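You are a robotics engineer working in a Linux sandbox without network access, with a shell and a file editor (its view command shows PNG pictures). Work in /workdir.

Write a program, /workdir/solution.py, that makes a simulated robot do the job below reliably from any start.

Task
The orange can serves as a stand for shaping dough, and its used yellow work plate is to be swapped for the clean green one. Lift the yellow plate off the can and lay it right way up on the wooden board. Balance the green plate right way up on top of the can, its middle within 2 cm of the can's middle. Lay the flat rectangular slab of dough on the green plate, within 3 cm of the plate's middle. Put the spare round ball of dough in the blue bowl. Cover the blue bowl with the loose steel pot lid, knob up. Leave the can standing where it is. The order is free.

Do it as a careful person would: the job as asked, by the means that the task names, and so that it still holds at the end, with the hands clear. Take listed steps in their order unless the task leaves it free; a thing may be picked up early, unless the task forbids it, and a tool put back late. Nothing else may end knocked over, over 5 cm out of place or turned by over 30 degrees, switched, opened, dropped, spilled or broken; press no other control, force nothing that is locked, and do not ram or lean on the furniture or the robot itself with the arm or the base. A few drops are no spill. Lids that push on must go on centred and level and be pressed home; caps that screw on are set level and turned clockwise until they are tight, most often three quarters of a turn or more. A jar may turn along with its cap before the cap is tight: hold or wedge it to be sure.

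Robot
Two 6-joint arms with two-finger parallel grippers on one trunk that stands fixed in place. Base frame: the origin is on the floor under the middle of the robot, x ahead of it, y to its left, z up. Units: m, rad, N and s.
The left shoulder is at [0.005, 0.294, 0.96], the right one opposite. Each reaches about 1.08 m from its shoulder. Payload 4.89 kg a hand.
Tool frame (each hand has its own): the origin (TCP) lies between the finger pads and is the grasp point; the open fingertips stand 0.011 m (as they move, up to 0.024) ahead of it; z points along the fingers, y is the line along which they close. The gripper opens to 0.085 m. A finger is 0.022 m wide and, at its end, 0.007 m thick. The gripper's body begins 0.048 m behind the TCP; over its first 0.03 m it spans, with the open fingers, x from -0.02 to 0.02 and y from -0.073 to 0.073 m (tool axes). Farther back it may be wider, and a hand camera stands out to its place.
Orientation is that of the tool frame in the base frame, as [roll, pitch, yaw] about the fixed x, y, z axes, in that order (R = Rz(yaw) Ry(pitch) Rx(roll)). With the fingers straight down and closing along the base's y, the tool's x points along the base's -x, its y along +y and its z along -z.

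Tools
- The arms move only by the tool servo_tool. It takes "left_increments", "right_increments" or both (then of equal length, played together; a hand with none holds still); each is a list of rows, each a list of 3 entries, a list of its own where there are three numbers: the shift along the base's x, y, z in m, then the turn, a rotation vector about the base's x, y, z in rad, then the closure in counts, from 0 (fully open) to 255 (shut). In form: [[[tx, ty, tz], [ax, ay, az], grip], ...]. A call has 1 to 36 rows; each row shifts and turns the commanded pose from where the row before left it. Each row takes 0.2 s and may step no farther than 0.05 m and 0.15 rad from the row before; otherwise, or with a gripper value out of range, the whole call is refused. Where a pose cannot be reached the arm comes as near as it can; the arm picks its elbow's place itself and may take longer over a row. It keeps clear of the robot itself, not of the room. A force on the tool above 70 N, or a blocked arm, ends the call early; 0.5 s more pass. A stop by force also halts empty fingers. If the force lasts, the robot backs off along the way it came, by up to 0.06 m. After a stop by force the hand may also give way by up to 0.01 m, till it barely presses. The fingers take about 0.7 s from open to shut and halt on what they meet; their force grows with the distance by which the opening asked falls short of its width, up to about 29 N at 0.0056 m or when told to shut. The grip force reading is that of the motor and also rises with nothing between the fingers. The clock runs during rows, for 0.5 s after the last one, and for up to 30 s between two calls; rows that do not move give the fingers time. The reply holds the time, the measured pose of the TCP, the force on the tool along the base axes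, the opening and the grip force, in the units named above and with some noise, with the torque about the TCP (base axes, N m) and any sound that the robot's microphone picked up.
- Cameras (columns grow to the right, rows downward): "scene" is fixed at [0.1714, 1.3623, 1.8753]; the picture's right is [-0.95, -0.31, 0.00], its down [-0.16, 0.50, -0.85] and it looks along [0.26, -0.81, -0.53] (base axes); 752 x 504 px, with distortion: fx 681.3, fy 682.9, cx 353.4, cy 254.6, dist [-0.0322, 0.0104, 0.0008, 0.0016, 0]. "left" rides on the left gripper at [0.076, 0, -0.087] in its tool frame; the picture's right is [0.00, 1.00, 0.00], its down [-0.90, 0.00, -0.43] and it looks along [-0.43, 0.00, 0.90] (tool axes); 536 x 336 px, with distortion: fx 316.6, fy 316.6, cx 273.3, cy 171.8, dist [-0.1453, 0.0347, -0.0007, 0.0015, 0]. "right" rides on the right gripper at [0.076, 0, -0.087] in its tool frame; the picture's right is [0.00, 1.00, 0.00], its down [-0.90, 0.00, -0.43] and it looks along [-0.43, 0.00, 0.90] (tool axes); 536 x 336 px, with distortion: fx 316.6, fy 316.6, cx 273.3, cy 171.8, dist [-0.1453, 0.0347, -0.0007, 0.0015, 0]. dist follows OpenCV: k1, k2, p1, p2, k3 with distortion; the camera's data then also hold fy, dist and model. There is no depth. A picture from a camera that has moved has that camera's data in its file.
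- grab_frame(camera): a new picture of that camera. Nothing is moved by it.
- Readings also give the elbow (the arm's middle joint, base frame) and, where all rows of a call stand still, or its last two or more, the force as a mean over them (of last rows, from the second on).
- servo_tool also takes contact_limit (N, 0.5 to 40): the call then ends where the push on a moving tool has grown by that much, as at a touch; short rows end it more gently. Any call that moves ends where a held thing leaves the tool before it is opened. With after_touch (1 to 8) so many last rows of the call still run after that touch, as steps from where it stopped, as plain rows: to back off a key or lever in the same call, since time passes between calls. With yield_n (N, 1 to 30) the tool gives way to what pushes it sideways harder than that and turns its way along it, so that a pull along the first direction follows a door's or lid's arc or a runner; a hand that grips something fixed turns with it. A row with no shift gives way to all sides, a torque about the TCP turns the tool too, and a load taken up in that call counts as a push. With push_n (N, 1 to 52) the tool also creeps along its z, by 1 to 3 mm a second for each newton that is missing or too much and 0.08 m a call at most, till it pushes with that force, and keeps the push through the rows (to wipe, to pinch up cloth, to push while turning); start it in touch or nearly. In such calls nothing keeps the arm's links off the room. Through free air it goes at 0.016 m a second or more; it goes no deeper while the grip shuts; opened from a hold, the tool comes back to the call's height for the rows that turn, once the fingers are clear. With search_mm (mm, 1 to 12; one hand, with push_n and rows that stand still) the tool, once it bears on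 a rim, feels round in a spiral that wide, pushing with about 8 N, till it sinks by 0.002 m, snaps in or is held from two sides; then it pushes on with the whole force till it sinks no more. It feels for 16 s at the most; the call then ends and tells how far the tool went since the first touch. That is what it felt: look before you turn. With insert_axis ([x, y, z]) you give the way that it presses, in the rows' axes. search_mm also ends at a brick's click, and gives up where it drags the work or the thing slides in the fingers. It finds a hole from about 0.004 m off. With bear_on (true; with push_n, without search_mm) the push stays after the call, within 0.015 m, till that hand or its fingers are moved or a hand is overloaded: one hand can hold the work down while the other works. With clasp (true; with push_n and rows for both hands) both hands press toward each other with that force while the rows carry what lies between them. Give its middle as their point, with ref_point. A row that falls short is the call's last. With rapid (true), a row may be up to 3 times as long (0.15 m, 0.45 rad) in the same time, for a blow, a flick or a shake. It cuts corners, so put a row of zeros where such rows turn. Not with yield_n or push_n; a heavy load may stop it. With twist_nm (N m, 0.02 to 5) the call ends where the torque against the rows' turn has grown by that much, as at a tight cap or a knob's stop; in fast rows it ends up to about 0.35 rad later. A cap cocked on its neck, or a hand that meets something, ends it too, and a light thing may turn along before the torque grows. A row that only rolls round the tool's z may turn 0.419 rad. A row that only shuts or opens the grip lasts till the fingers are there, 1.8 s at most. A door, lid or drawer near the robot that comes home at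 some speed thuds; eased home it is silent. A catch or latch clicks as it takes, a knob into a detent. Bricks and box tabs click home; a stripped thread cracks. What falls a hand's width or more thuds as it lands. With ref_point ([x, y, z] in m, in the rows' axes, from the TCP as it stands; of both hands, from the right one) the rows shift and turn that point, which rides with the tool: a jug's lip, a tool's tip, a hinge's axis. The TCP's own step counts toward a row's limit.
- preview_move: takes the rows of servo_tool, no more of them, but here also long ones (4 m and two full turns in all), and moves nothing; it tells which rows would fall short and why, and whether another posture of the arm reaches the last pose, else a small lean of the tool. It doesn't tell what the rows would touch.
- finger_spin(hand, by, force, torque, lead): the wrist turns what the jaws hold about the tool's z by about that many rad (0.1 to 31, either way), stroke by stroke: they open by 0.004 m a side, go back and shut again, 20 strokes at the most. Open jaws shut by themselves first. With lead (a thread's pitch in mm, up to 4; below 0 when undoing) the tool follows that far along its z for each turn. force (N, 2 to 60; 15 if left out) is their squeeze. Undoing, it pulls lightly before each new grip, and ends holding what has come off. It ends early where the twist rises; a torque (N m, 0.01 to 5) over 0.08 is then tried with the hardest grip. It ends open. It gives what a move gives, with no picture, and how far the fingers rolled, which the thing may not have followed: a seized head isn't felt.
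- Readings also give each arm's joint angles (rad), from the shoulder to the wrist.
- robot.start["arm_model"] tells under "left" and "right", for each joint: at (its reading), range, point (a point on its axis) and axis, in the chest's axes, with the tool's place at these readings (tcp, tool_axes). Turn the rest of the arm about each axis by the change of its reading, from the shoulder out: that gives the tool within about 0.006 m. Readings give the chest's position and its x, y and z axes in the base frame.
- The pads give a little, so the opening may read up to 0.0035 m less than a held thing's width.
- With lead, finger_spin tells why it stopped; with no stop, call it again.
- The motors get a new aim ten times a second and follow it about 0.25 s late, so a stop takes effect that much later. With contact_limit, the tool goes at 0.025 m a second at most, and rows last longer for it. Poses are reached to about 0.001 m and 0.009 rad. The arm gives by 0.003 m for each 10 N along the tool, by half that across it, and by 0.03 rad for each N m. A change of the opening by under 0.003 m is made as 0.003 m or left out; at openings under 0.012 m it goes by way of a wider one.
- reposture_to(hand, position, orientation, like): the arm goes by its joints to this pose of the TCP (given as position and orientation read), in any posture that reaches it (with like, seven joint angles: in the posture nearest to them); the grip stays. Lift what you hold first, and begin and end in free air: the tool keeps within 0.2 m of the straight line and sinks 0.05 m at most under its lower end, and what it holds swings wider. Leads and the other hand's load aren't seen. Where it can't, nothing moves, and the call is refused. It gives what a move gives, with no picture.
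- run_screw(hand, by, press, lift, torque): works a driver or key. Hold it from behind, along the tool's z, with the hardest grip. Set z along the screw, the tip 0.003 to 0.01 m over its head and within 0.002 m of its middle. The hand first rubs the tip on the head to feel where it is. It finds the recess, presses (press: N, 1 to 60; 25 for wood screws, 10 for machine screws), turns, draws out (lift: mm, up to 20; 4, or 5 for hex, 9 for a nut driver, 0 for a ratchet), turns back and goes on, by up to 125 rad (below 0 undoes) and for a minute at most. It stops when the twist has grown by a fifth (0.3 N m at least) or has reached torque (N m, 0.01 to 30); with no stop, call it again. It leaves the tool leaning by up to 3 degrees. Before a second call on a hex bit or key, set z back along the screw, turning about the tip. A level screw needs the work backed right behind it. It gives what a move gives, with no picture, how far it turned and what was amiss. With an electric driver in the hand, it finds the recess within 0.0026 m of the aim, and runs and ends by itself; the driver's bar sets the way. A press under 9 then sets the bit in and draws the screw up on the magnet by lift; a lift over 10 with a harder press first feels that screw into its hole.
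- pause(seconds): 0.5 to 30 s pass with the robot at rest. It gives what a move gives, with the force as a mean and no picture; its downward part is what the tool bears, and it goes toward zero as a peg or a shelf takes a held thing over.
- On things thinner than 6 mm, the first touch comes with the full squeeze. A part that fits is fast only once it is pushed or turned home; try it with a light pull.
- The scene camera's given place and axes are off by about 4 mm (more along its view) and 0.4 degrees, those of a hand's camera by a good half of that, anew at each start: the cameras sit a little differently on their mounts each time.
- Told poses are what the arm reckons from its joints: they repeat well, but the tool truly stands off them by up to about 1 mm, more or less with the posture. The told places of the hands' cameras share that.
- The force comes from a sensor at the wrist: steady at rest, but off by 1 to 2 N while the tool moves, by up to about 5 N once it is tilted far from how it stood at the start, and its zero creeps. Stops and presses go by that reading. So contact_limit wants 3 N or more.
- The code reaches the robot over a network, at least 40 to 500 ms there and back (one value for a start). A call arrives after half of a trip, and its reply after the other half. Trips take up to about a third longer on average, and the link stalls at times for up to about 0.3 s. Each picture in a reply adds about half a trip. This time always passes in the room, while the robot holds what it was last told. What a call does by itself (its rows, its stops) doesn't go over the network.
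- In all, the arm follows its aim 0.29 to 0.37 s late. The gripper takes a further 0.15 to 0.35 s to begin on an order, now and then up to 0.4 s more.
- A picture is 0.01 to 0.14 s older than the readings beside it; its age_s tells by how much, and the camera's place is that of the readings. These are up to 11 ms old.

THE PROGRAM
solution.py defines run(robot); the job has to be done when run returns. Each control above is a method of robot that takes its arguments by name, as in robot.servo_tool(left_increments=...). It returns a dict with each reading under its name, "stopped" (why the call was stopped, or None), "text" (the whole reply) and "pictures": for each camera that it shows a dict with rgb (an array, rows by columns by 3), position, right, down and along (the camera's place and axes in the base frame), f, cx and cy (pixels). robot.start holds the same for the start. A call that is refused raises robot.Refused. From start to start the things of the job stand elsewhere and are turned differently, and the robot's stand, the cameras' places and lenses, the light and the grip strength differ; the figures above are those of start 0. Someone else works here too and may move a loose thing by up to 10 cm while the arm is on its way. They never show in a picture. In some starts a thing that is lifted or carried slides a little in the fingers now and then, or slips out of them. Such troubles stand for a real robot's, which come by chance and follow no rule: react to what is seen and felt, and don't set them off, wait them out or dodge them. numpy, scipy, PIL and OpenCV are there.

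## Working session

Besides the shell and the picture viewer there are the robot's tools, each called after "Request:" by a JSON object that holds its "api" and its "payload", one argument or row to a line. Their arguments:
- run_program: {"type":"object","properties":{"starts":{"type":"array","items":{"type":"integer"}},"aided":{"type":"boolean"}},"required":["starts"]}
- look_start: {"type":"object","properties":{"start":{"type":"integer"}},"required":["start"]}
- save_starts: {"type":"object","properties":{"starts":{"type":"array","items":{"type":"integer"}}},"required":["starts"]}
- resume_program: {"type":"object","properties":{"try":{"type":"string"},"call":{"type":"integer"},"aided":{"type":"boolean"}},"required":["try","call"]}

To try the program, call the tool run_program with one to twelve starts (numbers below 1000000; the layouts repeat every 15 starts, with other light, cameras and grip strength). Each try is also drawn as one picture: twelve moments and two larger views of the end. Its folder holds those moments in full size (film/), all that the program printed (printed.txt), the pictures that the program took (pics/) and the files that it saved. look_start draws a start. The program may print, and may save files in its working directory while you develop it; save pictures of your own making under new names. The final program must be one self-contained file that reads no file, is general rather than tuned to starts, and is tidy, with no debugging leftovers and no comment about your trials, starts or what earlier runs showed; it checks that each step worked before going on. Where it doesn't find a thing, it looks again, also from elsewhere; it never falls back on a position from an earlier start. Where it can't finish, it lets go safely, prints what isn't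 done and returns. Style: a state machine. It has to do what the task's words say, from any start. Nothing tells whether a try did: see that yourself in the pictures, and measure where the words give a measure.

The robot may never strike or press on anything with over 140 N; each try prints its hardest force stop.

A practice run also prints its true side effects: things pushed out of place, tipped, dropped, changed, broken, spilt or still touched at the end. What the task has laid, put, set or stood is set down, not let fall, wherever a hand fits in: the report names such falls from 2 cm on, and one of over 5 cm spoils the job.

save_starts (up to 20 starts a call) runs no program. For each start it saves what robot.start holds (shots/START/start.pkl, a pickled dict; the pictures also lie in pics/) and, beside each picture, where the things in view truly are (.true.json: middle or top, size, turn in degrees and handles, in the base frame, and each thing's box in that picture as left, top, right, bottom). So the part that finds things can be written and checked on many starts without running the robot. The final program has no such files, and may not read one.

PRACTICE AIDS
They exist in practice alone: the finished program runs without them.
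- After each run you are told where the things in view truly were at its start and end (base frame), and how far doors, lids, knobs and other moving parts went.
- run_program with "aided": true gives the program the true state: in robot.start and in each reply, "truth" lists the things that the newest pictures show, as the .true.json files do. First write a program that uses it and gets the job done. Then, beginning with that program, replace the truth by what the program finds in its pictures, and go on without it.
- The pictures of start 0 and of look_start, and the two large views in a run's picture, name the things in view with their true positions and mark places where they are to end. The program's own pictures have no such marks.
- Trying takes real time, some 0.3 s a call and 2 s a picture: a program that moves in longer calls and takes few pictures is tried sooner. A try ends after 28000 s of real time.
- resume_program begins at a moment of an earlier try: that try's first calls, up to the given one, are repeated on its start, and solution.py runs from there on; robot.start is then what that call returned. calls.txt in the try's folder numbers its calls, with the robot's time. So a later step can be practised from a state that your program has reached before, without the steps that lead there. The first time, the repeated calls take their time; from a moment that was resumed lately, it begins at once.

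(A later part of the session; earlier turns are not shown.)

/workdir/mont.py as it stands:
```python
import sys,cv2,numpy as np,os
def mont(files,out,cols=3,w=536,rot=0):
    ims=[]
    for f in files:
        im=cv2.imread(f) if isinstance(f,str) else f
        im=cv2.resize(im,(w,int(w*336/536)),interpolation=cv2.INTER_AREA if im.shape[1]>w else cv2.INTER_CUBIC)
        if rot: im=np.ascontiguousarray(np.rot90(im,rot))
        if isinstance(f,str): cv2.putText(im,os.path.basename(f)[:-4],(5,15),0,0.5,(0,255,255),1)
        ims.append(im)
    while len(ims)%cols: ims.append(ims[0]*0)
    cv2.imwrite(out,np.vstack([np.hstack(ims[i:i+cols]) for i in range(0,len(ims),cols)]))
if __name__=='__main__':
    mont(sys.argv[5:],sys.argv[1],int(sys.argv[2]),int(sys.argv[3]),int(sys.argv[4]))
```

```bash
cd /workdir && cut -c1-200 runs/013_start0/log.txt
```

```text
STATE begin None 0.0
    found yellow [0.637 0.034 1.015]  1.57 [('s', 0.97, 1.0), ('r', 0.35, 0.47), ('l', 0.55, 0.65)]
    found green [ 0.598 -0.201  0.953]  2.09 [('s', 0.62, 0.65), ('r', 0.97, 1.0), ('l', 0.58, 0.58)]
    found can [0.629 0.031 0.9  ]  0.74 [('s', 0.37, 0.45), ('r', 0.23, 0.3), ('l', 0.32, 0.32)]
    found board [0.561 0.225 0.9  ]  2.05 [('s', 1.0, 1.0), ('r', 0.22, 0.3), ('l', 0.93, 0.93)]
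    found lid [0.794 0.091 0.9  ]  0.71 [('s', 0.87, 1.0)]
    found ball [ 0.806 -0.072  0.9  ]  2.0 [('s', 1.0, 1.0), ('r', 1.0, 1.0)]
    found slab [ 0.754 -0.231  0.9  ]  0.85 [('s', 0.3, 0.3), ('r', 0.55, 0.55)]
  look 3 srl 3.9s yel:1+ gre:1+ can:1+ bow:-- boa:1+ lid:1+ bal:1+ sla:1+
  travel left [0.343 0.332 1.284] err [ 0.0004 -0.0006  0.0003] legs [(178, 0.0647)] None
  travel right [ 0.339 -0.198  1.271] err [-0.0002  0.0002 -0.    ] legs [(58, 0.0614)] None
    found bowl [ 0.599 -0.198  0.9  ]  0.29 [('l', 0.28, 0.3)]
  look 6 lrs 0.7s yel:1+ gre:1+ can:2+ bow:3+ boa:2+ lid:0+ bal:1+ sla:0+
  room Room(front=0.44200000000000017, wall=-0.3979999999999997)
STATE choose None 11.1
STATE reach ('yellow', 'left') 11.1
  travel left [0.583 0.052 1.19 ] err [0.0002 0.0003 0.0002] legs [(175, 0.0233)] None
  look 8 lr 0.2s yel:1+ gre:2+ can:1+ bow:2. boa:1+ lid:1. bal:1+ sla:3+
  travel left [0.647 0.165 1.055] err [-0.     -0.     -0.0001] legs [(181, 0.0202), (7, 0.0239)] None
  plan yellow left score 0.0118 w 0.026 p [0.6409 0.1185 1.0377] z [-0.12 -0.91 -0.39] y [-0.04 -0.38  0.92]
  look 10 lr 0.1s yel:1+ gre:1+ can:1+ bow:1. boa:1+ lid:1. bal:1+ sla:2+
STATE grasp ('yellow', 'left') 39.7
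  at grasp err [-0.0003  0.0007  0.0004] None
  look 12 lr 0.1s yel:1+ gre:1+ can:1+ bow:1. boa:1+ lid:1. bal:1+ sla:2+
    closed 0.0035 25.2
STATE lift ('yellow', 'left') 45.8
  look 14 lr 0.1s yel:1+h(6) gre:1+ can:1+ bow:1. boa:1+ lid:1. bal:1+ sla:2+
  hold yellow [0.0012 0.012  0.0934] tilt 6.0 seen True w 0.0035 ff 25.4
STATE choose ('yellow', 'left') 47.3
STATE carry ('yellow', 'left') 47.3
  no route left [0.469 0.224 0.963] [0.0107 0.0247]
  travel left [0.534 0.312 0.977] err [ 0.0001  0.0004 -0.0002] legs [(39, 0.0107), (21, 0.0252)] None
  look 16 lr 0.2s yel:1+h(5) gre:2+ can:1+ bow:1. boa:1+ lid:1+ bal:1+ sla:2+
  hold yellow [0.002  0.0113 0.0927] tilt 6.0 seen True w 0.0035 ff 25.2
  place score 0.0043 p [0.5335 0.3115 0.952 ] z [ 0.26 -0.85 -0.45]
STATE set_down ('yellow', 'left') 55.3
  down err [ 0.0005  0.0004 -0.0072] F [-0.7, 0.6, -2.3] w 0.0035 stopped in row 9 (left hand): the force on the tool changed by as much as was asked; the commanded pose now lies on the row's line, as
  look 18 lr 0.2s yel:2+h(2) gre:2+ can:1+ bow:1. boa:1+ lid:1+ bal:1+ sla:2+
  hold yellow [0.0029 0.0139 0.0918] tilt 3.3 seen True w 0.0035 ff 25.3
STATE release ('yellow', 'left') 59.9
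  look 20 lr 0.2s yel:2+ gre:2+ can:1+ bow:1. boa:1+ lid:1+ bal:2+ sla:2+
STATE choose ('yellow', 'left') 64.0
STATE reach ('green', 'left') 64.0
  travel left [ 0.588 -0.14   1.124] err [ 0.0007  0.0002 -0.0004] legs [(25, 0.0193), (154, 0.0408)] None
  look 22 lr 0.2s yel:1+ gre:1+ can:1+ bow:1. boa:1+ lid:1+ bal:1+ sla:2+
    rrt 54
  travel left [ 0.484 -0.28   0.994] err [0.0001 0.0004 0.0005] legs [(128, 0.0544), (31, 0.0328), (93, 0.008)] None
  plan green left score 0.0055 w 0.026 p [ 0.5228 -0.2534  0.9769] z [ 0.76  0.52 -0.38] y [0.32 0.21 0.92]
  look 24 lr 0.1s yel:1+ gre:1+ can:1+ bow:1+ boa:1+ lid:1+ bal:1+ sla:2+
STATE grasp ('green', 'left') 90.6
  at grasp err [ 0.0005  0.0006 -0.0002] None
  look 26 lr 0.1s yel:1+ gre:1+ can:1. bow:2+ boa:1. lid:1+ bal:1+ sla:2+
    closed 0.0027 24.2
STATE lift ('green', 'left') 97.1
  look 28 lr 0.1s yel:1+ gre:1+h(5) can:1. bow:2+ boa:1. lid:1+ bal:1+ sla:2.
  hold green [0.0006 0.0144 0.0943] tilt 4.4 seen True w 0.0027 ff 25.0
STATE choose ('green', 'left') 98.6
STATE carry ('green', 'left') 98.6
  no route left [ 0.576 -0.045  1.064] [0.0106 0.0204]
  no route left [ 0.567 -0.037  1.064] [0.0106 0.012 ]
    rrt 19
  travel left [ 0.546 -0.008  1.064] err [-0.0008  0.0007  0.0001] legs [(28, 0.0089), (46, 0.0213)] None
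  look 30 lr 0.1s yel:1. gre:1+h(1) can:1+ bow:2+ boa:1. lid:1. bal:1+ sla:2+
  hold green [0.0005 0.0142 0.0952] tilt 0.3 seen True w 0.0032 ff 24.9
  place score 0.0123 p [ 0.5442 -0.009   1.0394] z [ 0.83  0.39 -0.39]
STATE set_down ('green', 'left') 110.2
  down err [ 0.      0.0003 -0.0002] F [-0.4, -1.9, -1.9] w 0.0027 stopped in row 9 (left hand): the force on the tool changed by as much as was asked; the commanded pose now lies on the row's line, a
  look 32 lr 0.1s yel:1. gre:1+h(1) can:1+ bow:2+ boa:3+ lid:1. bal:1+ sla:2+
  hold green [0.0005 0.0146 0.0954] tilt 0.3 seen True w 0.0027 ff 24.8
STATE release ('green', 'left') 114.1
  look 34 lr 0.1s yel:1. gre:1+ can:1+ bow:2+ boa:4+ lid:1. bal:1+ sla:1+
STATE choose ('green', 'left') 118.2
STATE reach ('slab', 'left') 118.2
    rrt 13
  travel left [ 0.659 -0.196  1.05 ] err [-0.0006  0.0003  0.    ] legs [(77, 0.0171), (8, 0.0392)] None
  look 36 lr 0.6s yel:1+ gre:1? can:1+ bow:2+ boa:3+ lid:1. bal:1+ sla:2+
STATE choose ('slab', 'left') 127.2
STATE seek ('slab', 'left') 127.2
  seek green [0.629 0.03  1.015]
  travel left [0.583 0.008 1.18 ] err [ 0.0003 -0.      0.0001] legs [(43, 0.0393)] None
  look 39 lrs 0.2s yel:1+ gre:1+ can:1+ bow:0+ boa:2+ lid:1+ bal:1+ sla:1+
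STATE choose ('slab', 'left') 131.2
STATE reach ('slab', 'left') 131.2
  travel left [ 0.698 -0.206  1.072] err [-0.0003  0.0001  0.0002] legs [(67, 0.0415)] None
  look 41 lr 0.1s yel:1+ gre:1+ can:1+ bow:0+ boa:2+ lid:1. bal:1+ sla:1+
  travel left [ 0.75  -0.205  0.973] err [ 0.0002 -0.0001 -0.0004] legs [(64, 0.0214), (20, 0.0234)] None
  plan slab left score 0.0112 w 0.070 p [ 0.7517 -0.2239  0.927 ] z [ 0.03 -0.38 -0.93] y [ 1.    0.09 -0.  ]
  look 43 lr 0.1s yel:1+ gre:1+ can:2+ bow:1+ boa:2+ lid:1. bal:1+ sla:0+
STATE grasp ('slab', 'left') 144.1
  at grasp err [-0.001   0.0001 -0.0005] None
  look 45 lr 0.1s yel:1+ gre:1+ can:2+ bow:1+ boa:2+ lid:1. bal:1+ sla:0+
    squeeze 0.0445 0.044 2.5
STATE lift ('slab', 'left') 151.5
  look 47 lr 0.1s yel:0+ gre:1+ can:2+ bow:1+ boa:1+ lid:1. bal:1+ sla:2+h(0)
  hold slab [0.0029 0.0008 0.029 ] tilt 1.4 seen True w 0.0435 ff 2.3
STATE choose ('slab', 'left') 153.0
STATE carry ('slab', 'left') 153.0
  travel left [0.637 0.031 1.077] err [ 0.0002 -0.0002  0.0002] legs [(31, 0.0152), (55, 0.0242), (3, 0.0281)] None
  look 49 lr 0.1s yel:0+ gre:1+ can:2+ bow:1+ boa:2+ lid:1. bal:1+ sla:1+h(1)
  hold slab [0.0029 0.0009 0.0271] tilt 4.6 seen True w 0.0435 ff 3.1
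  place score 0.0092 p [0.6361 0.0318 1.0504] z [-0.36 -0.12 -0.93]
  travel left [0.636 0.032 1.075] err [-0.0001 -0.0009 -0.0002] legs [(19, 0.028)] None
  look 51 lr 0.1s yel:0+ gre:1+ can:2+ bow:1+ boa:2+ lid:1. bal:1+ sla:2+h(4)
  hold slab [ 0.003  -0.      0.0272] tilt 1.8 seen True w 0.044 ff 2.5
  place score 0.0092 p [0.6369 0.0307 1.0504] z [-0.37 -0.09 -0.92]
  travel left [0.637 0.031 1.075] err [-0.0003  0.0002  0.0004] legs [(8, 0.0268)] None
  look 53 lr 0.1s yel:0+ gre:1+ can:2+ bow:1+ boa:2+ lid:1. bal:1+ sla:1+h(3)
  hold slab [0.0032 0.0004 0.0274] tilt 0.6 seen True w 0.0435 ff 2.3
  place score 0.0093 p [0.6366 0.031  1.0508] z [-0.37 -0.08 -0.93]
STATE set_down ('slab', 'left') 166.7
  down err [-0.      0.0008  0.0004] F [0.7, -0.1, -1.6] w 0.0435 stopped in row 9 (left hand): the force on the tool changed by as much as was asked; the commanded pose now lies on the row's line, as
  look 55 lr 0.1s yel:0+ gre:1+ can:2+ bow:1+ boa:2+ lid:1. bal:1+ sla:2+h(1)
  hold slab [0.0019 0.002  0.0272] tilt 3.0 seen True w 0.0435 ff 2.4
STATE release ('slab', 'left') 170.9
  look 57 lr 0.2s yel:0+ gre:1+ can:2+ bow:1+ boa:2+ lid:1. bal:1+ sla:5+
STATE choose ('slab', 'left') 174.9
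STATE reach ('ball', 'left') 174.9
  travel left [ 0.756 -0.073  1.074] err [-0.0005  0.0001  0.0004] legs [(38, 0.024), (5, 0.0278)] None
  look 59 lr 0.1s yel:1+ gre:1+ can:2+ bow:1+ boa:2+ lid:1+ bal:1+ sla:4+
  travel left [ 0.799 -0.081  0.972] err [-0.0001 -0.0002 -0.0005] legs [(111, 0.0211)] None
  plan ball left score -0.0008 w 0.072 p [ 0.8055 -0.0783  0.9224] z [ 0.12  0.04 -0.99] y [-0.34  0.94 -0.  ]
  look 61 lr 0.1s yel:1+ gre:1+ can:2+ bow:1+ boa:2+ lid:1. bal:1+ sla:4+
STATE grasp ('ball', 'left') 194.7
  at grasp err [0.0008 0.0004 0.0001] None
  look 63 lr 0.1s yel:1+ gre:1+ can:2+ bow:1+ boa:1+ lid:1. bal:1+ sla:4+
    squeeze 0.0463 0.0467 2.2
STATE lift ('ball', 'left') 202.0
SETBACK in lift: stopped in row 4 (left hand): the held thing left the tool; the commanded pose is now the measured one
STATE recover ('ball', 'left') 203.2
  look 66 lrs 0.2s yel:1+ gre:1+ can:1+ bow:1+ boa:1+ lid:1+ bal:4+h(19) sla:3+
  hold ball [ 0.0022 -0.001   0.0239] seen True w 0.0464 ff 1.3
STATE choose ('ball', 'left') 204.3
STATE carry ('ball', 'left') 204.3
  travel left [ 0.599 -0.2    0.963] err [-0.0004 -0.0001 -0.0003] legs [(45, 0.0115), (15, 0.0246)] None
  look 68 lr 0.1s yel:1+ gre:1+ can:1+ bow:1+ boa:1+ lid:1. bal:34?h(13) sla:3+
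  hold ball [ 0.0022 -0.001   0.0239] tilt 9.8 seen False w 0.0456 ff 0.9
SETBACK in carry: the ball has slipped out
STATE recover ('ball', 'left') 211.7
  look 71 lrs 0.2s yel:1+ gre:1+ can:1+ bow:2+ boa:1+ lid:1+ bal:34?h(13) sla:2+
  hold ball [ 0.0022 -0.001   0.0239] seen False w 0.0456 ff 0.0
STATE survey ('ball', 'left') 217.7
    rrt 29
  travel left [0.342 0.331 1.284] err [0.0003 0.0001 0.0003] legs [(171, 0.0409), (45, 0.0809)] None
  look 74 lrs 0.3s yel:1+ gre:1+ can:1+ bow:2+ boa:1+ lid:1+ bal:3+ sla:2+
STATE choose ('ball', 'left') 224.7
STATE reach ('lid', 'left') 224.7
  travel left [0.736 0.094 1.072] err [ 0.0004 -0.0007  0.0001] legs [(162, 0.0262)] None
  look 76 lr 0.1s yel:1+ gre:1+ can:1+ bow:2+ boa:1+ lid:1+ bal:2+ sla:2+
  travel left [0.799 0.083 1.003] err [-0.001   0.0004  0.0002] legs [(7, 0.0263), (77, 0.0224), (14, 0.0192), (6, 0.0184)] None
  plan lid left score 0.0146 w 0.055 p [0.7951 0.0883 0.9534] z [-0.07  0.11 -0.99] y [ 0.82  0.57 -0.  ]
  look 78 lr 0.1s yel:1+ gre:1+ can:1+ bow:2+ boa:1+ lid:1+ bal:2+ sla:2+
STATE grasp ('lid', 'left') 242.6
  at grasp err [-0.0002 -0.0004 -0.0001] None
  look 80 lr 0.1s yel:1+ gre:1+ can:1+ bow:2+ boa:1+ lid:1+ bal:2+ sla:2+
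    closed 0.0381 28.8
STATE lift ('lid', 'left') 249.5
  look 82 lr 0.1s yel:1+ gre:1+ can:1+ bow:1+ boa:2+ lid:1+h(0) bal:2+ sla:2+
  hold lid [-0.0046  0.0005  0.0525] tilt 0.4 seen True w 0.0381 ff 28.7
STATE choose ('lid', 'left') 251.1
STATE carry ('lid', 'left') 251.1
    rrt 8
  travel left [ 0.598 -0.202  1.041] err [0.0001 0.0007 0.0003] legs [(12, 0.0089), (7, 0.0128), (10, 0.0104), (6, 0.0125), (34, 0.0181), (45, 0.0219), (12, 0.0294)] None
  look 84 lr 0.1s yel:1+ gre:1+ can:1+ bow:1+ boa:2+ lid:1+h(1) bal:2. sla:2+
  hold lid [-0.0058  0.0003  0.0535] tilt 0.1 seen True w 0.0381 ff 28.5
  place score 0.0128 p [ 0.5989 -0.2006  1.0175] z [ 0.09  0.1  -0.99]
  travel left [ 0.599 -0.201  1.042] err [ 0.0003 -0.0003 -0.0006] legs [(4, 0.029)] None
  look 86 lr 0.1s yel:1+ gre:1+ can:1+ bow:1+ boa:2+ lid:1+h(0) bal:2. sla:1+
  hold lid [-0.0059  0.0002  0.0539] tilt 0.3 seen True w 0.0381 ff 28.8
  place score 0.0127 p [ 0.5992 -0.2004  1.0179] z [ 0.09  0.1  -0.99]
STATE set_down ('lid', 'left') 268.3
  down err [-0.0006  0.0006 -0.0009] F [0.2, -0.3, -0.5] w 0.0381 stopped in row 9 (left hand): the force on the tool changed by as much as was asked; the commanded pose now lies on the row's line, as
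  look 88 lr 0.1s yel:1+ gre:1+ can:1+ bow:1. boa:2+ lid:1+h(2) bal:2. sla:1+
  hold lid [-0.0063  0.0003  0.0542] tilt 0.3 seen True w 0.0381 ff 28.7
STATE release ('lid', 'left') 272.2
  look 90 lr 0.1s yel:1+ gre:1+ can:1+ bow:1? boa:2+ lid:1+ bal:2. sla:1+
STATE choose ('lid', 'left') 276.1
STATE seek ('lid', 'left') 276.1
  seek bowl [ 0.599 -0.2    0.902]
  travel left [ 0.568 -0.225  1.069] err [-0.0005 -0.0001  0.0001] legs [(13, 0.0321)] None
  look 93 lrs 0.4s yel:1+ gre:1+ can:2+ bow:1? boa:1+ lid:1+ bal:2. sla:1+
STATE choose ('lid', 'left') 279.0
STATE seek ('lid', 'left') 279.0
  seek bowl [ 0.602 -0.178  0.9  ]
  travel left [ 0.575 -0.2    1.069] err [-0.      0.0003  0.0003] legs [(12, 0.0319)] None
  look 96 lrs 0.4s yel:1+ gre:1+ can:2+ bow:1? boa:1+ lid:0+ bal:. sla:1+
STATE choose ('lid', 'left') 281.9
STATE seek ('lid', 'left') 281.9
  seek bowl [ 0.662 -0.218  0.9  ]
  travel left [ 0.611 -0.206  1.144] err [0.0001 0.     0.0003] legs [(20, 0.0425)] None
  look 99 lrs 0.4s yel:1+ gre:1+ can:2+ bow:1? boa:1+ lid:0+ bal:. sla:1+
STATE choose ('lid', 'left') 285.4
STATE seek ('lid', 'left') 285.4
  seek bowl [ 0.622 -0.138  0.9  ]
  travel left [ 0.596 -0.148  1.149] err [ 0.0005 -0.0001 -0.0001] legs [(12, 0.066)] None
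  look 102 lrs 1.5s yel:1+ gre:1+ can:2+ bow:1? boa:1+ lid:0+ bal:. sla:1+
STATE choose ('lid', 'left') 288.2
STATE seek ('lid', 'left') 288.2
  seek bowl [ 0.622 -0.258  0.9  ]
  travel left [ 0.578 -0.229  1.144] err [-0.0008 -0.0003 -0.0002] legs [(16, 0.0471)] None
  look 105 lrs 0.4s yel:1+ gre:1+ can:1+ bow:1? boa:1+ lid:1+ bal:. sla:1+
STATE choose ('lid', 'left') 292.7
STATE seek ('lid', 'left') 292.7
  seek bowl [ 0.562 -0.198  0.9  ]
  travel left [ 0.529 -0.186  1.069] err [ 0.0008 -0.0001 -0.0004] legs [(18, 0.0332)] None
  look 108 lrs 0.4s yel:1+ gre:1+ can:1+ bow:1? boa:1+ lid:1+ bal:. sla:1+
STATE choose ('lid', 'left') 295.8
STATE seek ('lid', 'left') 295.8
  seek bowl [ 0.642 -0.178  0.9  ]
  travel left [ 0.58  -0.178  1.06 ] err [-0.0005  0.0002  0.    ] legs [(12, 0.0328)] None
  look 111 lrs 0.4s yel:1+ gre:1+ can:1+ bow:1? boa:1+ lid:1+ bal:. sla:1+
STATE choose ('lid', 'left') 299.1
STATE seek ('lid', 'left') 299.1
  seek bowl [ 0.562 -0.158  0.9  ]
  travel left [ 0.511 -0.146  1.144] err [ 0.0002 -0.0007  0.0001] legs [(20, 0.0275)] None
  look 114 lrs 0.5s yel:1+ gre:1+ can:1+ bow:1? boa:2+ lid:1+ bal:. sla:1+
STATE choose ('lid', 'left') 302.3
STATE finish ('lid', 'left') 302.3
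    rrt 0
  travel left [0.342 0.331 1.284] err [-0.0003 -0.0008  0.0005] legs [(146, 0.0341), (24, 0.0809)] None
  look 117 lrs 0.7s yel:1+ gre:1+ can:1+ bow:1? boa:1+ lid:1+ bal:. sla:1+
END yellow [0.5593 0.2265 0.9266] yaw 16 tilt 0
END green [0.6286 0.0297 1.0271] yaw -5 tilt 0
END can [0.6291 0.0306 0.9575] yaw -2 tilt 0
END board [0.5604 0.228  0.9075] yaw 85 tilt 0
END lid [ 0.5994 -0.1999  0.9838] yaw -73 tilt 0
END ball [ 0.5983 -0.2094  0.9247] yaw -7 tilt 0
END slab [0.6298 0.0301 1.0338] yaw 17 tilt 1
END bowl [ 0.5999 -0.2     0.9324] yaw 0 tilt 1
```

```bash
cd /workdir && grep -v "^  travel" runs/013_start2/log.txt | cut -c1-150 | sed -n '30,210p'
```

```text
  place score 0.0060 p [0.6568 0.1283 0.9526] z [ 0.51  0.72 -0.48]
STATE set_down ('yellow', 'left') 46.5
  down err [ 0.      0.     -0.0027] F [-0.4, -0.3, -2.9] w 0.0029 stopped in row 9 (left hand): the force on the tool changed by as much as was asked
  look 18 lr 0.1s yel:1+h(4) gre:2+ can:1+ bow:2+ boa:1. lid:1. bal:1+ sla:1+
  hold yellow [-0.0007  0.0154  0.0943] tilt 5.5 seen True w 0.0029 ff 31.1
STATE release ('yellow', 'left') 50.8
  look 20 lr 0.1s yel:2+ gre:2+ can:1. bow:2+ boa:2+ lid:1. bal:1+ sla:1+
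STATE choose ('yellow', 'left') 55.1
STATE reach ('slab', 'right') 55.1
  look 22 lr 0.2s yel:0+ gre:1+ can:1+ bow:2+ boa:2+ lid:1+ bal:1+ sla:2+
  plan slab right score 0.0082 w 0.070 p [ 0.8026 -0.1196  0.9276] z [-0.16  0.01 -0.99] y [ 0.41 -0.91 -0.07]
  look 24 lr 0.1s yel:0+ gre:2+ can:1+ bow:2+ boa:1+ lid:1+ bal:2+ sla:2+
STATE grasp ('slab', 'right') 73.9
  at grasp err [ 0.0002 -0.0003  0.0001] None
  look 26 lr 0.1s yel:0+ gre:2+ can:1+ bow:2+ boa:1+ lid:1+ bal:2+ sla:2+
    squeeze 0.0445 0.0451 2.5
STATE lift ('slab', 'right') 81.6
  look 28 lr 0.1s yel:1+ gre:2+ can:1+ bow:2+ boa:1+ lid:1+ bal:2+ sla:2+h(6)
  hold slab [-0.0037  0.0011  0.0334] tilt 4.6 seen True w 0.0448 ff 1.7
STATE choose ('slab', 'right') 83.2
STATE carry ('slab', 'right') 83.2
    rrt 0
  look 30 lr 0.1s yel:1+ gre:1+ can:1+ bow:2+ boa:1+ lid:1+ bal:2+ sla:5+h(2)
  hold slab [-0.0079 -0.0009  0.0362] tilt 3.2 seen True w 0.0448 ff 2.1
  place score 0.0044 p [ 0.6924 -0.2399  0.9967] z [ 0.09 -0.12 -0.99]
  look 32 lr 0.1s yel:1+ gre:1+ can:1+ bow:2+ boa:1+ lid:1+ bal:2+ sla:7+h(4)
  hold slab [-0.009  -0.0018  0.0374] tilt 1.3 seen True w 0.0448 ff 1.7
  place score 0.0083 p [ 0.6907 -0.24    0.998 ] z [ 0.11 -0.09 -0.99]
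  look 34 lr 0.1s yel:1+ gre:1+ can:1+ bow:3+ boa:1+ lid:1+ bal:2+ sla:7+h(6)
  hold slab [-0.0098 -0.0021  0.0375] tilt 1.8 seen True w 0.0448 ff 1.4
  place score 0.0028 p [ 0.6927 -0.2387  0.9984] z [ 0.09 -0.08 -0.99]
  look 36 lr 0.1s yel:1+ gre:1+ can:1+ bow:3+ boa:1+ lid:1+ bal:2+ sla:7+h(8)
  hold slab [-0.0091  0.0011  0.0376] tilt 6.1 seen True w 0.0448 ff 1.3
  look 38 lr 0.3s yel:1+ gre:1+ can:1+ bow:3+ boa:2+ lid:1+ bal:2+ sla:6+h(5)
  hold slab [-0.0088  0.0003  0.0364] tilt 0.3 seen True w 0.0448 ff 2.2
SETBACK in carry: the slab does not stay over its place
STATE recover ('slab', 'right') 106.4
  look 41 lrs 0.2s yel:1+ gre:2+ can:1+ bow:3+ boa:2+ lid:1+ bal:2+ sla:4+h(5)
  hold slab [-0.0072 -0.0004  0.0345] seen True w 0.0448 ff 1.4
STATE choose ('slab', 'right') 108.4
STATE carry ('slab', 'right') 108.4
  look 43 lr 0.3s yel:1+ gre:2+ can:1+ bow:3+ boa:2+ lid:1+ bal:2+ sla:5+h(5)
  hold slab [-0.0082 -0.0009  0.0357] tilt 1.0 seen True w 0.0448 ff 2.3
  place score 0.0123 p [ 0.6882 -0.2447  0.9964] z [ 0.12 -0.08 -0.99]
  look 45 lr 0.1s yel:1+ gre:2+ can:1+ bow:3+ boa:2+ lid:1+ bal:2+ sla:6+h(5)
  hold slab [-0.009  -0.0015  0.0365] tilt 1.2 seen True w 0.0448 ff 1.7
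  place score 0.0089 p [ 0.689  -0.2421  0.9973] z [ 0.11 -0.09 -0.99]
  look 47 lr 0.1s yel:1+ gre:2+ can:1+ bow:3+ boa:2+ lid:1+ bal:2+ sla:6+h(6)
  hold slab [-0.0092 -0.0022  0.0362] tilt 1.6 seen True w 0.0448 ff 1.7
  place score 0.0039 p [ 0.6917 -0.24    0.9971] z [ 0.09 -0.09 -0.99]
  look 49 lr 0.1s yel:1+ gre:1+ can:1+ bow:3+ boa:2+ lid:1+ bal:2+ sla:6+h(6)
  hold slab [-0.0099 -0.0006  0.0366] tilt 1.8 seen True w 0.0448 ff 1.7
  place score 0.0043 p [ 0.689  -0.243   0.9978] z [ 0.08 -0.05 -1.  ]
  look 51 lr 0.1s yel:1+ gre:1+ can:1+ bow:3+ boa:2+ lid:1+ bal:2+ sla:7+h(8)
  hold slab [-0.0083 -0.0016  0.0374] tilt 3.8 seen True w 0.0448 ff 1.5
SETBACK in carry: the slab does not stay over its place
STATE recover ('slab', 'right') 118.8
  look 54 lrs 0.2s yel:1+ gre:1+ can:1+ bow:3+ boa:2+ lid:1+ bal:2+ sla:6+h(8)
  hold slab [-0.008  -0.0022  0.0365] seen True w 0.0448 ff 1.3
STATE choose ('slab', 'right') 120.6
STATE carry ('slab', 'right') 120.6
  look 56 lr 0.1s yel:1+ gre:1+ can:1+ bow:3+ boa:2+ lid:1+ bal:2+ sla:8+h(5)
  hold slab [-0.0091 -0.0023  0.0378] tilt 0.6 seen True w 0.0448 ff 1.6
  place score 0.0123 p [ 0.6884 -0.2413  0.9984] z [ 0.14 -0.07 -0.99]
STATE set_down ('slab', 'right') 122.9
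  down err [-0.0002  0.0002 -0.0063] F [0.4, -0.3, 1.0] w 0.0448 stopped in row 9 (right hand): the force on the tool changed by as much as was asked;
  look 58 lr 0.1s yel:1+ gre:1+ can:1+ bow:3+ boa:2+ lid:1+ bal:2+ sla:9+h(0)
  hold slab [-0.0114 -0.0016  0.0371] tilt 2.4 seen True w 0.0448 ff 1.9
STATE release ('slab', 'right') 127.5
  look 60 lr 0.2s yel:1+ gre:2+ can:1+ bow:3+ boa:2+ lid:1+ bal:2+ sla:1+
STATE choose ('slab', 'right') 131.6
STATE reach ('green', 'right') 131.6
  look 62 lr 0.1s yel:1+ gre:2+ can:2+ bow:3+ boa:2+ lid:2+ bal:2+ sla:2+
    rrt 25
  plan green right score 0.0061 w 0.026 p [ 0.6207 -0.2977  0.9776] z [ 0.8   0.47 -0.39] y [0.34 0.19 0.92]
  look 64 lr 0.2s yel:1+ gre:1+ can:2+ bow:2+ boa:2+ lid:2+ bal:3+ sla:2+
STATE grasp ('green', 'right') 154.8
  at grasp err [0.0005 0.0004 0.0007] None
  look 66 lr 0.1s yel:1+ gre:1+ can:2+ bow:2+ boa:2+ lid:3+ bal:3+ sla:2+
    closed 0.0029 31.6
STATE lift ('green', 'right') 161.4
  look 68 lr 0.1s yel:1+ gre:1+h(3) can:2+ bow:2+ boa:2+ lid:2+ bal:3+ sla:2+h(3)
  hold green [0.0013 0.0138 0.0951] tilt 3.2 seen True w 0.0032 ff 31.6
STATE choose ('green', 'right') 163.0
STATE carry ('green', 'right') 163.0
    rrt 0
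  look 70 lr 0.1s yel:1+ gre:0+h(0) can:2+ bow:2+ boa:2+ lid:3+ bal:3+ sla:2+h(0)
  hold green [0.0015 0.0132 0.0942] tilt 0.9 seen True w 0.0032 ff 32.0
  place score 0.0130 p [ 0.6558 -0.0727  1.0395] z [ 0.76  0.52 -0.39]
STATE set_down ('green', 'right') 168.4
  down err [-0.     -0.0001 -0.0006] F [-1.8, 1.7, -3.6] w 0.0029 stopped in row 9 (right hand): the force on the tool changed by as much as was asked
  look 72 lr 0.1s yel:1+ gre:1+h(1) can:2+ bow:2+ boa:2+ lid:3+ bal:3. sla:2+h(1)
  hold green [0.0007 0.0137 0.0943] tilt 0.8 seen True w 0.0029 ff 31.4
STATE release ('green', 'right') 172.8
  look 74 lr 0.2s yel:1+ gre:1+ can:2+ bow:2+ boa:2+ lid:3+ bal:3+ sla:1+
STATE choose ('green', 'right') 177.1
STATE reach ('ball', 'right') 177.1
  look 76 lr 0.2s yel:1+ gre:1+ can:2+ bow:2+ boa:2+ lid:3+ bal:3+ sla:1+
    rrt 1
  plan ball right score -0.0013 w 0.072 p [ 0.9083 -0.1288  0.9225] z [ 0.12  0.04 -0.99] y [-0.34  0.94 -0.  ]
  look 78 lr 0.1s yel:1+ gre:1+ can:2+ bow:2+ boa:2+ lid:3+ bal:3+ sla:1+
STATE grasp ('ball', 'right') 198.6
  at grasp err [-0.0008 -0.0001  0.0008] None
  look 80 lr 0.2s yel:1+ gre:1+ can:2+ bow:2+ boa:2+ lid:3+ bal:3+ sla:1+
    squeeze 0.0463 0.0477 3.0
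STATE lift ('ball', 'right') 206.7
  look 82 lr 0.1s yel:1+ gre:1+ can:2+ bow:3+ boa:2+ lid:3+ bal:2+h(14) sla:1+
  hold ball [ 0.0022 -0.0023  0.023 ] tilt 2.9 seen True w 0.0474 ff 2.8
STATE choose ('ball', 'right') 208.3
STATE carry ('ball', 'right') 208.3
    rrt 0
SETBACK in carry: stopped in row 5 (right hand): the held thing left the tool; the commanded pose is now the measured one
STATE recover ('ball', 'right') 212.5
  look 85 lrs 0.2s yel:1+ gre:1+ can:2+ bow:3+ boa:2+ lid:2+ bal:79?h(13) sla:1+
  hold ball [ 0.0022 -0.0023  0.023 ] seen False w 0.0461 ff 0.0
STATE survey ('ball', 'right') 218.5
    rrt 12
  look 88 lrs 0.3s yel:2+ gre:1+ can:2+ bow:2+ boa:2+ lid:2+ bal:12+ sla:1+
STATE choose ('ball', 'right') 225.0
STATE reach ('ball', 'right') 225.0
  look 90 lr 0.1s yel:2+ gre:1+ can:2+ bow:2+ boa:2+ lid:2+ bal:1+ sla:1+
  plan ball right score -0.0008 w 0.072 p [ 0.8907 -0.1387  0.9214] z [ 0. -0. -1.] y [ 0.87 -0.5   0.  ]
  look 92 lr 0.1s yel:2+ gre:1+ can:2+ bow:2+ boa:2+ lid:2+ bal:1+ sla:1+
STATE grasp ('ball', 'right') 256.0
  at grasp err [-0.0001 -0.      0.001 ] None
  look 94 lr 0.1s yel:2+ gre:1+ can:2+ bow:3+ boa:2+ lid:2+ bal:2+ sla:1+
    squeeze 0.0463 0.0483 5.3
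STATE lift ('ball', 'right') 263.8
  look 96 lr 0.1s yel:2+ gre:1+ can:2+ bow:3+ boa:2+ lid:2+ bal:2+h(13) sla:1+
  hold ball [0.0003 0.0007 0.0227] tilt 1.1 seen True w 0.048 ff 4.7
STATE choose ('ball', 'right') 265.4
STATE carry ('ball', 'right') 265.4
    rrt 0
  look 98 lr 0.1s yel:2+ gre:1+ can:2+ bow:1+ boa:2+ lid:2+ bal:1+h(25) sla:1+
  hold ball [-0.0008  0.0011  0.0225] tilt 13.5 seen True w 0.0483 ff 4.2
  place score -0.0036 p [ 0.7097 -0.2564  0.9366] z [ 0.18 -0.1  -0.98]
STATE set_down ('ball', 'right') 276.5
  down err [-0.0012  0.0006 -0.0038] F [0.9, 0.5, 1.2] w 0.048 stopped in row 9 (right hand): the force on the tool changed by as much as was asked; t
  look 100 lr 0.2s yel:2+ gre:1+ can:2+ bow:1+ boa:2+ lid:2+ bal:3+h(25) sla:1+
  hold ball [ 0.0031 -0.0001  0.0206] tilt 23.6 seen True w 0.048 ff 4.9
STATE release ('ball', 'right') 282.9
  look 102 lr 0.2s yel:1+ gre:1+ can:2+ bow:1+ boa:2+ lid:2+ bal:1+ sla:1+
STATE choose ('ball', 'right') 287.5
STATE reach ('lid', 'left') 287.5
    rrt 0
  look 104 lr 0.1s yel:2+ gre:1+ can:2+ bow:1+ boa:1+ lid:1+ bal:1+ sla:2+
  plan lid left score 0.0127 w 0.055 p [0.8918 0.0454 0.9514] z [ 0.25 -0.44 -0.86] y [ 0.86  0.51 -0.  ]
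  look 106 lr 0.1s yel:2+ gre:1+ can:2+ bow:1+ boa:2+ lid:1+ bal:1+ sla:2+
STATE grasp ('lid', 'left') 319.1
  at grasp err [-0.0006  0.0002 -0.0002] None
  look 108 lr 0.1s yel:2+ gre:1+ can:1+ bow:1+ boa:2+ lid:1+ bal:1+ sla:2+
    closed 0.0371 35.3
STATE lift ('lid', 'left') 326.6
  look 110 lr 0.1s yel:3+ gre:1+ can:1+ bow:1+ boa:2+ lid:4+h(11) bal:1+ sla:2+
  hold lid [0.0195 0.001  0.0476] tilt 1.7 seen True w 0.0378 ff 35.9
STATE choose ('lid', 'left') 328.2
STATE carry ('lid', 'left') 328.2
    rrt 0
  look 112 lr 0.7s yel:4+ gre:125? can:2. bow:5+ boa:2+ lid:7.h(26) bal:5. sla:201?
  hold lid [0.0195 0.001  0.0476] tilt 0.3 seen False w 0.0378 ff 35.9
  place score 0.0127 p [ 0.6965 -0.2446  1.0136] z [ 0.24 -0.41 -0.88]
STATE set_down ('lid', 'left') 340.6
  down err [-0.0007 -0.0004 -0.0001] F [-0.5, 0.7, -1.1] w 0.0378 stopped in row 9 (left hand): the force on the tool changed by as much as was asked;
  look 114 lr 0.6s yel:4+ gre:125? can:2. bow:6+ boa:2+ lid:2+h(2) bal:5. sla:200?
  hold lid [0.0193 0.0007 0.0462] tilt 0.8 seen True w 0.0378 ff 35.2
STATE release ('lid', 'left') 345.2
  look 116 lr 0.7s yel:4+ gre:125? can:2. bow:6? boa:2+ lid:1+ bal:5. sla:200?
STATE choose ('lid', 'left') 349.9
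STATE seek ('lid', 'left') 349.9
  seek green [ 0.732 -0.021  1.015]
    found green [ 0.725 -0.112  0.941] adrift 0.73 [('l', 0.72, 0.78), ('r', 0.72, 0.73)]
    found slab [ 0.722 -0.179  0.9  ]  0.57 [('s', 0.37, 0.4)]
  look 119 lrs 1.9s yel:2+ gre:2+ can:1+ bow:6? boa:2+ lid:1+ bal:5. sla:10+
STATE choose ('lid', 'left') 355.9
STATE seek ('lid', 'left') 355.9
  seek bowl [ 0.7  -0.25  0.9 ]
  look 122 lrs 1.2s yel:2+ gre:1+ can:1+ bow:6? boa:2+ lid:1+ bal:. sla:11+
STATE choose ('lid', 'left') 361.6
STATE seek ('lid', 'left') 361.6
  seek bowl [ 0.702 -0.228  0.9  ]
  look 125 lrs 1.1s yel:2+ gre:1+ can:1+ bow:6? boa:2+ lid:1+ bal:. sla:11+
```

```bash
cd /workdir && ls runs; cat dev/ex4.py; for d in runs/00[5689]* runs/01[012]*; do echo "== $d"; ls $d | head -8 | tr '\n' ' '; echo; grep -i -E "squeez|ff|broken" $d/printed.txt | head -14 | cut -c1-170; done
```

```text
002_start0
003_start0
004_start0
004_start1
004_start3
005_start0
006_start0
007_start10
007_start11
007_start12
007_start13
007_start14
007_start2
007_start4
007_start5
007_start6
007_start7
007_start8
007_start9
008_start2
009_start14
010_start14
011_start12
012_start12
013_start0
013_start2

def log(*a): pass
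def run(robot):
    robot.start.setdefault('pictures',{})
    Eyes.save=lambda *a:None
    st=dict(START,**{k:v for k,v in robot.start.items() if k!='pictures'}); st['pictures']={}
    st['truth']=START['truth']+robot.start['truth']
    class P:
        start=st
        def __getattr__(s,k): return getattr(robot,k)
    job=Job(P()); rig=job.rig; h='left'; T=job.things
    tell=lambda: '%.1f/%.1f'%(1000*rig.width(h),rig.squeeze(h))
    for ang,w in TESTS:
        ball=T['ball']; o=grasps(ball); sc=rate_grasps(job.space(h),ball,o)
        rel=np.degrees(np.arctan2(o.R[:,1,1],o.R[:,0,1])-ball.yaw)
        sc[np.abs((rel-ang+90)%180-90)>5.1]=-np.inf
        for i in job.shortlist(h,o,sc):
            g=o[i]
            if job.travel(h,(way_out('ball',g.p,g.R),g.R),0.072): break
        else:
            print(ang,'none'); continue
        rig.straight(h,g.p,g.R,0.01)
        out=['rel %d lean %d ask %.1f'%(rel[i]%180,np.degrees(np.arccos(-g.R[2,2])),w*1000)]
        s=rig.open_to(h,w); out.append(tell()+'!'*bool(s))
        rig.reading.update(robot.pause(seconds=0.5)); out.append(tell())
        for dz,pace in ((0.015,0.006),(0.045,0.03),(0.015,0.03),(0.045,0.03),(0.015,0.03)):
            s=rig.straight(h,g.p+dz*UP,g.R,pace); out.append(tell()+'!'*bool(s))
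        job.eyes.look(h); out.append('d %s tilt %s'%((1000*(T['ball'].p-ball.p-0.015*UP)).round(),job.eyes.raw['ball']['tilt']))
        rig.straight(h,g.p+0.001*UP,g.R,0.006); rig.open_to(h,0.072); rig.straight(h,way_out('ball',g.p,g.R),g.R,0.02); job.eyes.look(h)
        print(' '.join(out))
== runs/005_start0
calls.txt film film.png pics printed.txt snap_1.pkl snap_2.pkl snap_3.pkl 
left t 104.3 p [0.7521, -0.2249, 0.9269] want None F [-0.3, 0.5, -0.7] M [-0.13, -0.06, 0.04] w 0.0697 ff 0.1 stop None pics ['left']
left t 105.7 p [0.7521, -0.2248, 0.9267] want None F [-0.5, 0.3, -0.9] M [-0.12, -0.1, 0.04] w 0.0597 ff 0.0 stop None pics []
left t 106.8 p [0.7521, -0.2248, 0.9267] want None F [-0.4, 0.4, -0.9] M [-0.13, -0.08, 0.04] w 0.0597 ff 0.0 stop None pics []
left t 108.4 p [0.7521, -0.2248, 0.9267] want None F [-0.5, 0.5, -0.8] M [-0.15, -0.1, 0.05] w 0.0556 ff 0.0 stop None pics []
left t 109.5 p [0.7521, -0.2248, 0.9267] want None F [-0.4, 0.4, -0.8] M [-0.13, -0.08, 0.03] w 0.0556 ff 0.1 stop None pics []
left t 111.1 p [0.7521, -0.2248, 0.9267] want None F [-0.4, 0.4, -0.8] M [-0.13, -0.07, 0.04] w 0.0524 ff 0.1 stop None pics []
left t 112.2 p [0.7521, -0.2248, 0.9267] want None F [-0.3, 0.2, -0.8] M [-0.11, -0.07, 0.04] w 0.0524 ff 0.1 stop None pics []
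left t 113.8 p [0.7521, -0.2248, 0.9267] want None F [-0.5, 0.3, -0.8] M [-0.13, -0.09, 0.05] w 0.0489 ff 1.1 stop None pics []
left t 114.8 p [0.7521, -0.2248, 0.9267] want None F [-0.5, 0.1, -0.7] M [-0.11, -0.09, 0.04] w 0.0491 ff 1.0 stop None pics []
left t 116.7 p [0.7521, -0.2247, 0.947] want [ 0.7521 -0.2248  0.9467] F [-0.5, 0.4, -1.2] M [-0.14, -0.11, 0.04] w 0.0489 ff 0.1 stop None pics []
left t 122.4 p [0.7521, -0.2247, 0.9468] want None F [-0.5, 0.3, -1.4] M [-0.15, -0.13, 0.04] w 0.0489 ff 0.0 stop None pics []
left t 124.3 p [0.752, -0.2242, 0.9272] want [ 0.7521 -0.2248  0.9267] F [-0.3, 0.9, 0.8] M [-0.16, -0.03, 0.0] w 0.0489 ff 1.1 stop None pics []
left t 125.4 p [0.752, -0.2241, 0.9274] want None F [-0.2, 0.3, 0.4] M [-0.08, -0.05, 0.02] w 0.044 ff 2.4 stop None pics []
left t 126.5 p [0.752, -0.2241, 0.9274] want None F [-0.2, 0.7, 0.5] M [-0.1, -0.06, 0.01] w 0.044 ff 3.0 stop None pics []
== runs/006_start0
calls.txt film film.png pics printed.txt snap_1.pkl snap_2.pkl snap_3.pkl 
105.7 w 0.0556 ff 0.1 Fz -1.1 None
106.8 w 0.0556 ff 0.0 Fz -1.0 None
108.3 w 0.0459 ff 1.3 Fz -0.5 None
109.4 w 0.0459 ff 1.8 Fz -0.6 None
111.2 w 0.0459 ff 0.8 Fz -2.1 None
112.4 w 0.0459 ff 0.9 Fz -1.9 None
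113.5 w 0.0459 ff 0.6 Fz -1.4 None
115.2 w 0.0459 ff 1.3 Fz -1.4 None
116.4 w 0.0424 ff 4.0 Fz -0.1 None
117.4 w 0.0424 ff 3.5 Fz 0.0 None
119.0 w 0.0424 ff 3.9 Fz -2.2 None
120.1 w 0.0424 ff 3.7 Fz -2.0 None
121.3 w 0.0424 ff 4.5 Fz -1.3 None
123.2 w 0.0424 ff 4.4 Fz 3.0 None
== runs/008_start2
calls.txt film film.png pics printed.txt snap_1.pkl snap_2.pkl snap_3.pkl 
== runs/009_start14
calls.txt film film.png pics printed.txt snap_1.pkl snap_2.pkl snap_3.pkl 
== runs/010_start14
calls.txt film film.png pics printed.txt snap_1.pkl snap_10.pkl snap_11.pkl 
== runs/011_start12
calls.txt film film.png pics printed.txt solution.py 
== runs/012_start12
calls.txt film film.png pics printed.txt solution.py 
```

```bash
cd /workdir && cat data.py dbg.py | head -80; head -30 runs/013_start0/calls.txt | cut -c1-150
```

```text
import pickle,glob,numpy as np,cv2,sys,types
def load(f):
    d=pickle.load(open(f,'rb')); d['pic']=dict(d['pic'],rgb=cv2.imdecode(d['pic']['rgb'],1)); d['file']=f; d['n']=int(f[-7:-4]); return d
def files(run): return sorted(glob.glob(f'/workdir/runs/{run}/shot_*.pkl'))
def module(parts=None):
    m=types.ModuleType('sol'); sys.modules['sol']=m
    src=open('/workdir/solution.py').read() if parts is None else ''.join(open('/workdir/dev/'+p+'.py').read() for p in parts)
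    open('/tmp/sol_%d.py'%__import__('os').getpid(),'w').write(src)
    exec(compile(src,'/tmp/sol_%d.py'%__import__('os').getpid(),'exec'),m.__dict__); return m
"""python3 dbg.py out run/n:name ... : overlay of beliefs + mask of that thing after replaying to shot n"""
import sys
from replay import *
from mont import mont
def draw(pic,things,name,scale=1.0):
    im=np.ascontiguousarray(pic.shot['rgb'][...,::-1]); m=pic.maps[name]>0.5
    e=m&~cv2.erode(m.astype('u1'),np.ones((3,3))).astype(bool); im[e]=(255,0,255)
    im=cv2.resize(im,None,fx=scale,fy=scale)
    for t in things:
        P,n=S.outline(t,pic.eye); sh=pic.shows(P,[o for o in things if o.name!=t.name]); out=S.find_edges(pic,t.name,P,n,0.003)
        if t.name!=name: P,sh,out=P[::3],sh[::3],out[::3]
        for u,v,s,o in zip(*pic.pixels(P),sh,out):
            cv2.circle(im,(int((u+.5)*scale),int((v+.5)*scale)),1,((0,255,0) if np.isfinite(o) else (0,0,255)) if s else (255,128,0),-1)
    return im
if __name__=='__main__':
  ims=[]
  for a in sys.argv[2:]:
    w,name=a.split(':')[:2]; s,n=w.split('/'); cams=(a.split(':')+['lrs'])[2]
    run=s if '_' in s else f'004_start{s}' if s in('0','1','3') else f'007_start{s}'
    rows,eyes,D=replay(run,stop=int(n)); d=[x for x in D if x['n']==int(n)][0]; t=d['truth'][name]
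    tr=S.Thing(name,np.array(t['centre'])-H[name]/2*S.UP,S.turn(np.radians(t['yaw'])*S.UP))
    if name in eyes.carried: tr=eyes.things[name]
    for pic in eyes.pictures:
        if pic.camera[0] not in cams: continue
        z=S.sight(pic,tr,eyes.others(name),S.LYING)
        print(a,pic.camera,'in_view %.2f matched %.2f'%(z.in_view,z.matched),'err',((z.thing.p-tr.p)*1e3).round(1),'tilt',t['tilt'])
        im=draw(pic,eyes.others(name)+[tr],name,1.25); cv2.putText(im,a,(5,15),0,0.6,(0,255,255),2); ims.append(im)
  mont(ims,sys.argv[1],2,670)
1 8.4 s servo_tool
2 11.1 s servo_tool
3 11.2 s grab_frame
4 11.4 s grab_frame
5 11.5 s grab_frame
6 20.2 s servo_tool
7 20.3 s grab_frame
8 20.4 s grab_frame
9 29.9 s servo_tool
10 37.8 s servo_tool
11 39.7 s servo_tool
12 39.8 s grab_frame
13 40.0 s grab_frame
14 41.1 s servo_tool
15 43.9 s servo_tool
16 43.9 s grab_frame
17 44.1 s grab_frame
18 45.8 s servo_tool
19 47.3 s servo_tool
20 47.4 s grab_frame
21 47.5 s grab_frame
22 55.3 s servo_tool
23 55.4 s grab_frame
24 55.5 s grab_frame
25 56.9 s servo_tool
26 59.9 s servo_tool
27 60.0 s grab_frame
28 60.1 s grab_frame
29 61.9 s servo_tool
30 64.0 s servo_tool
```

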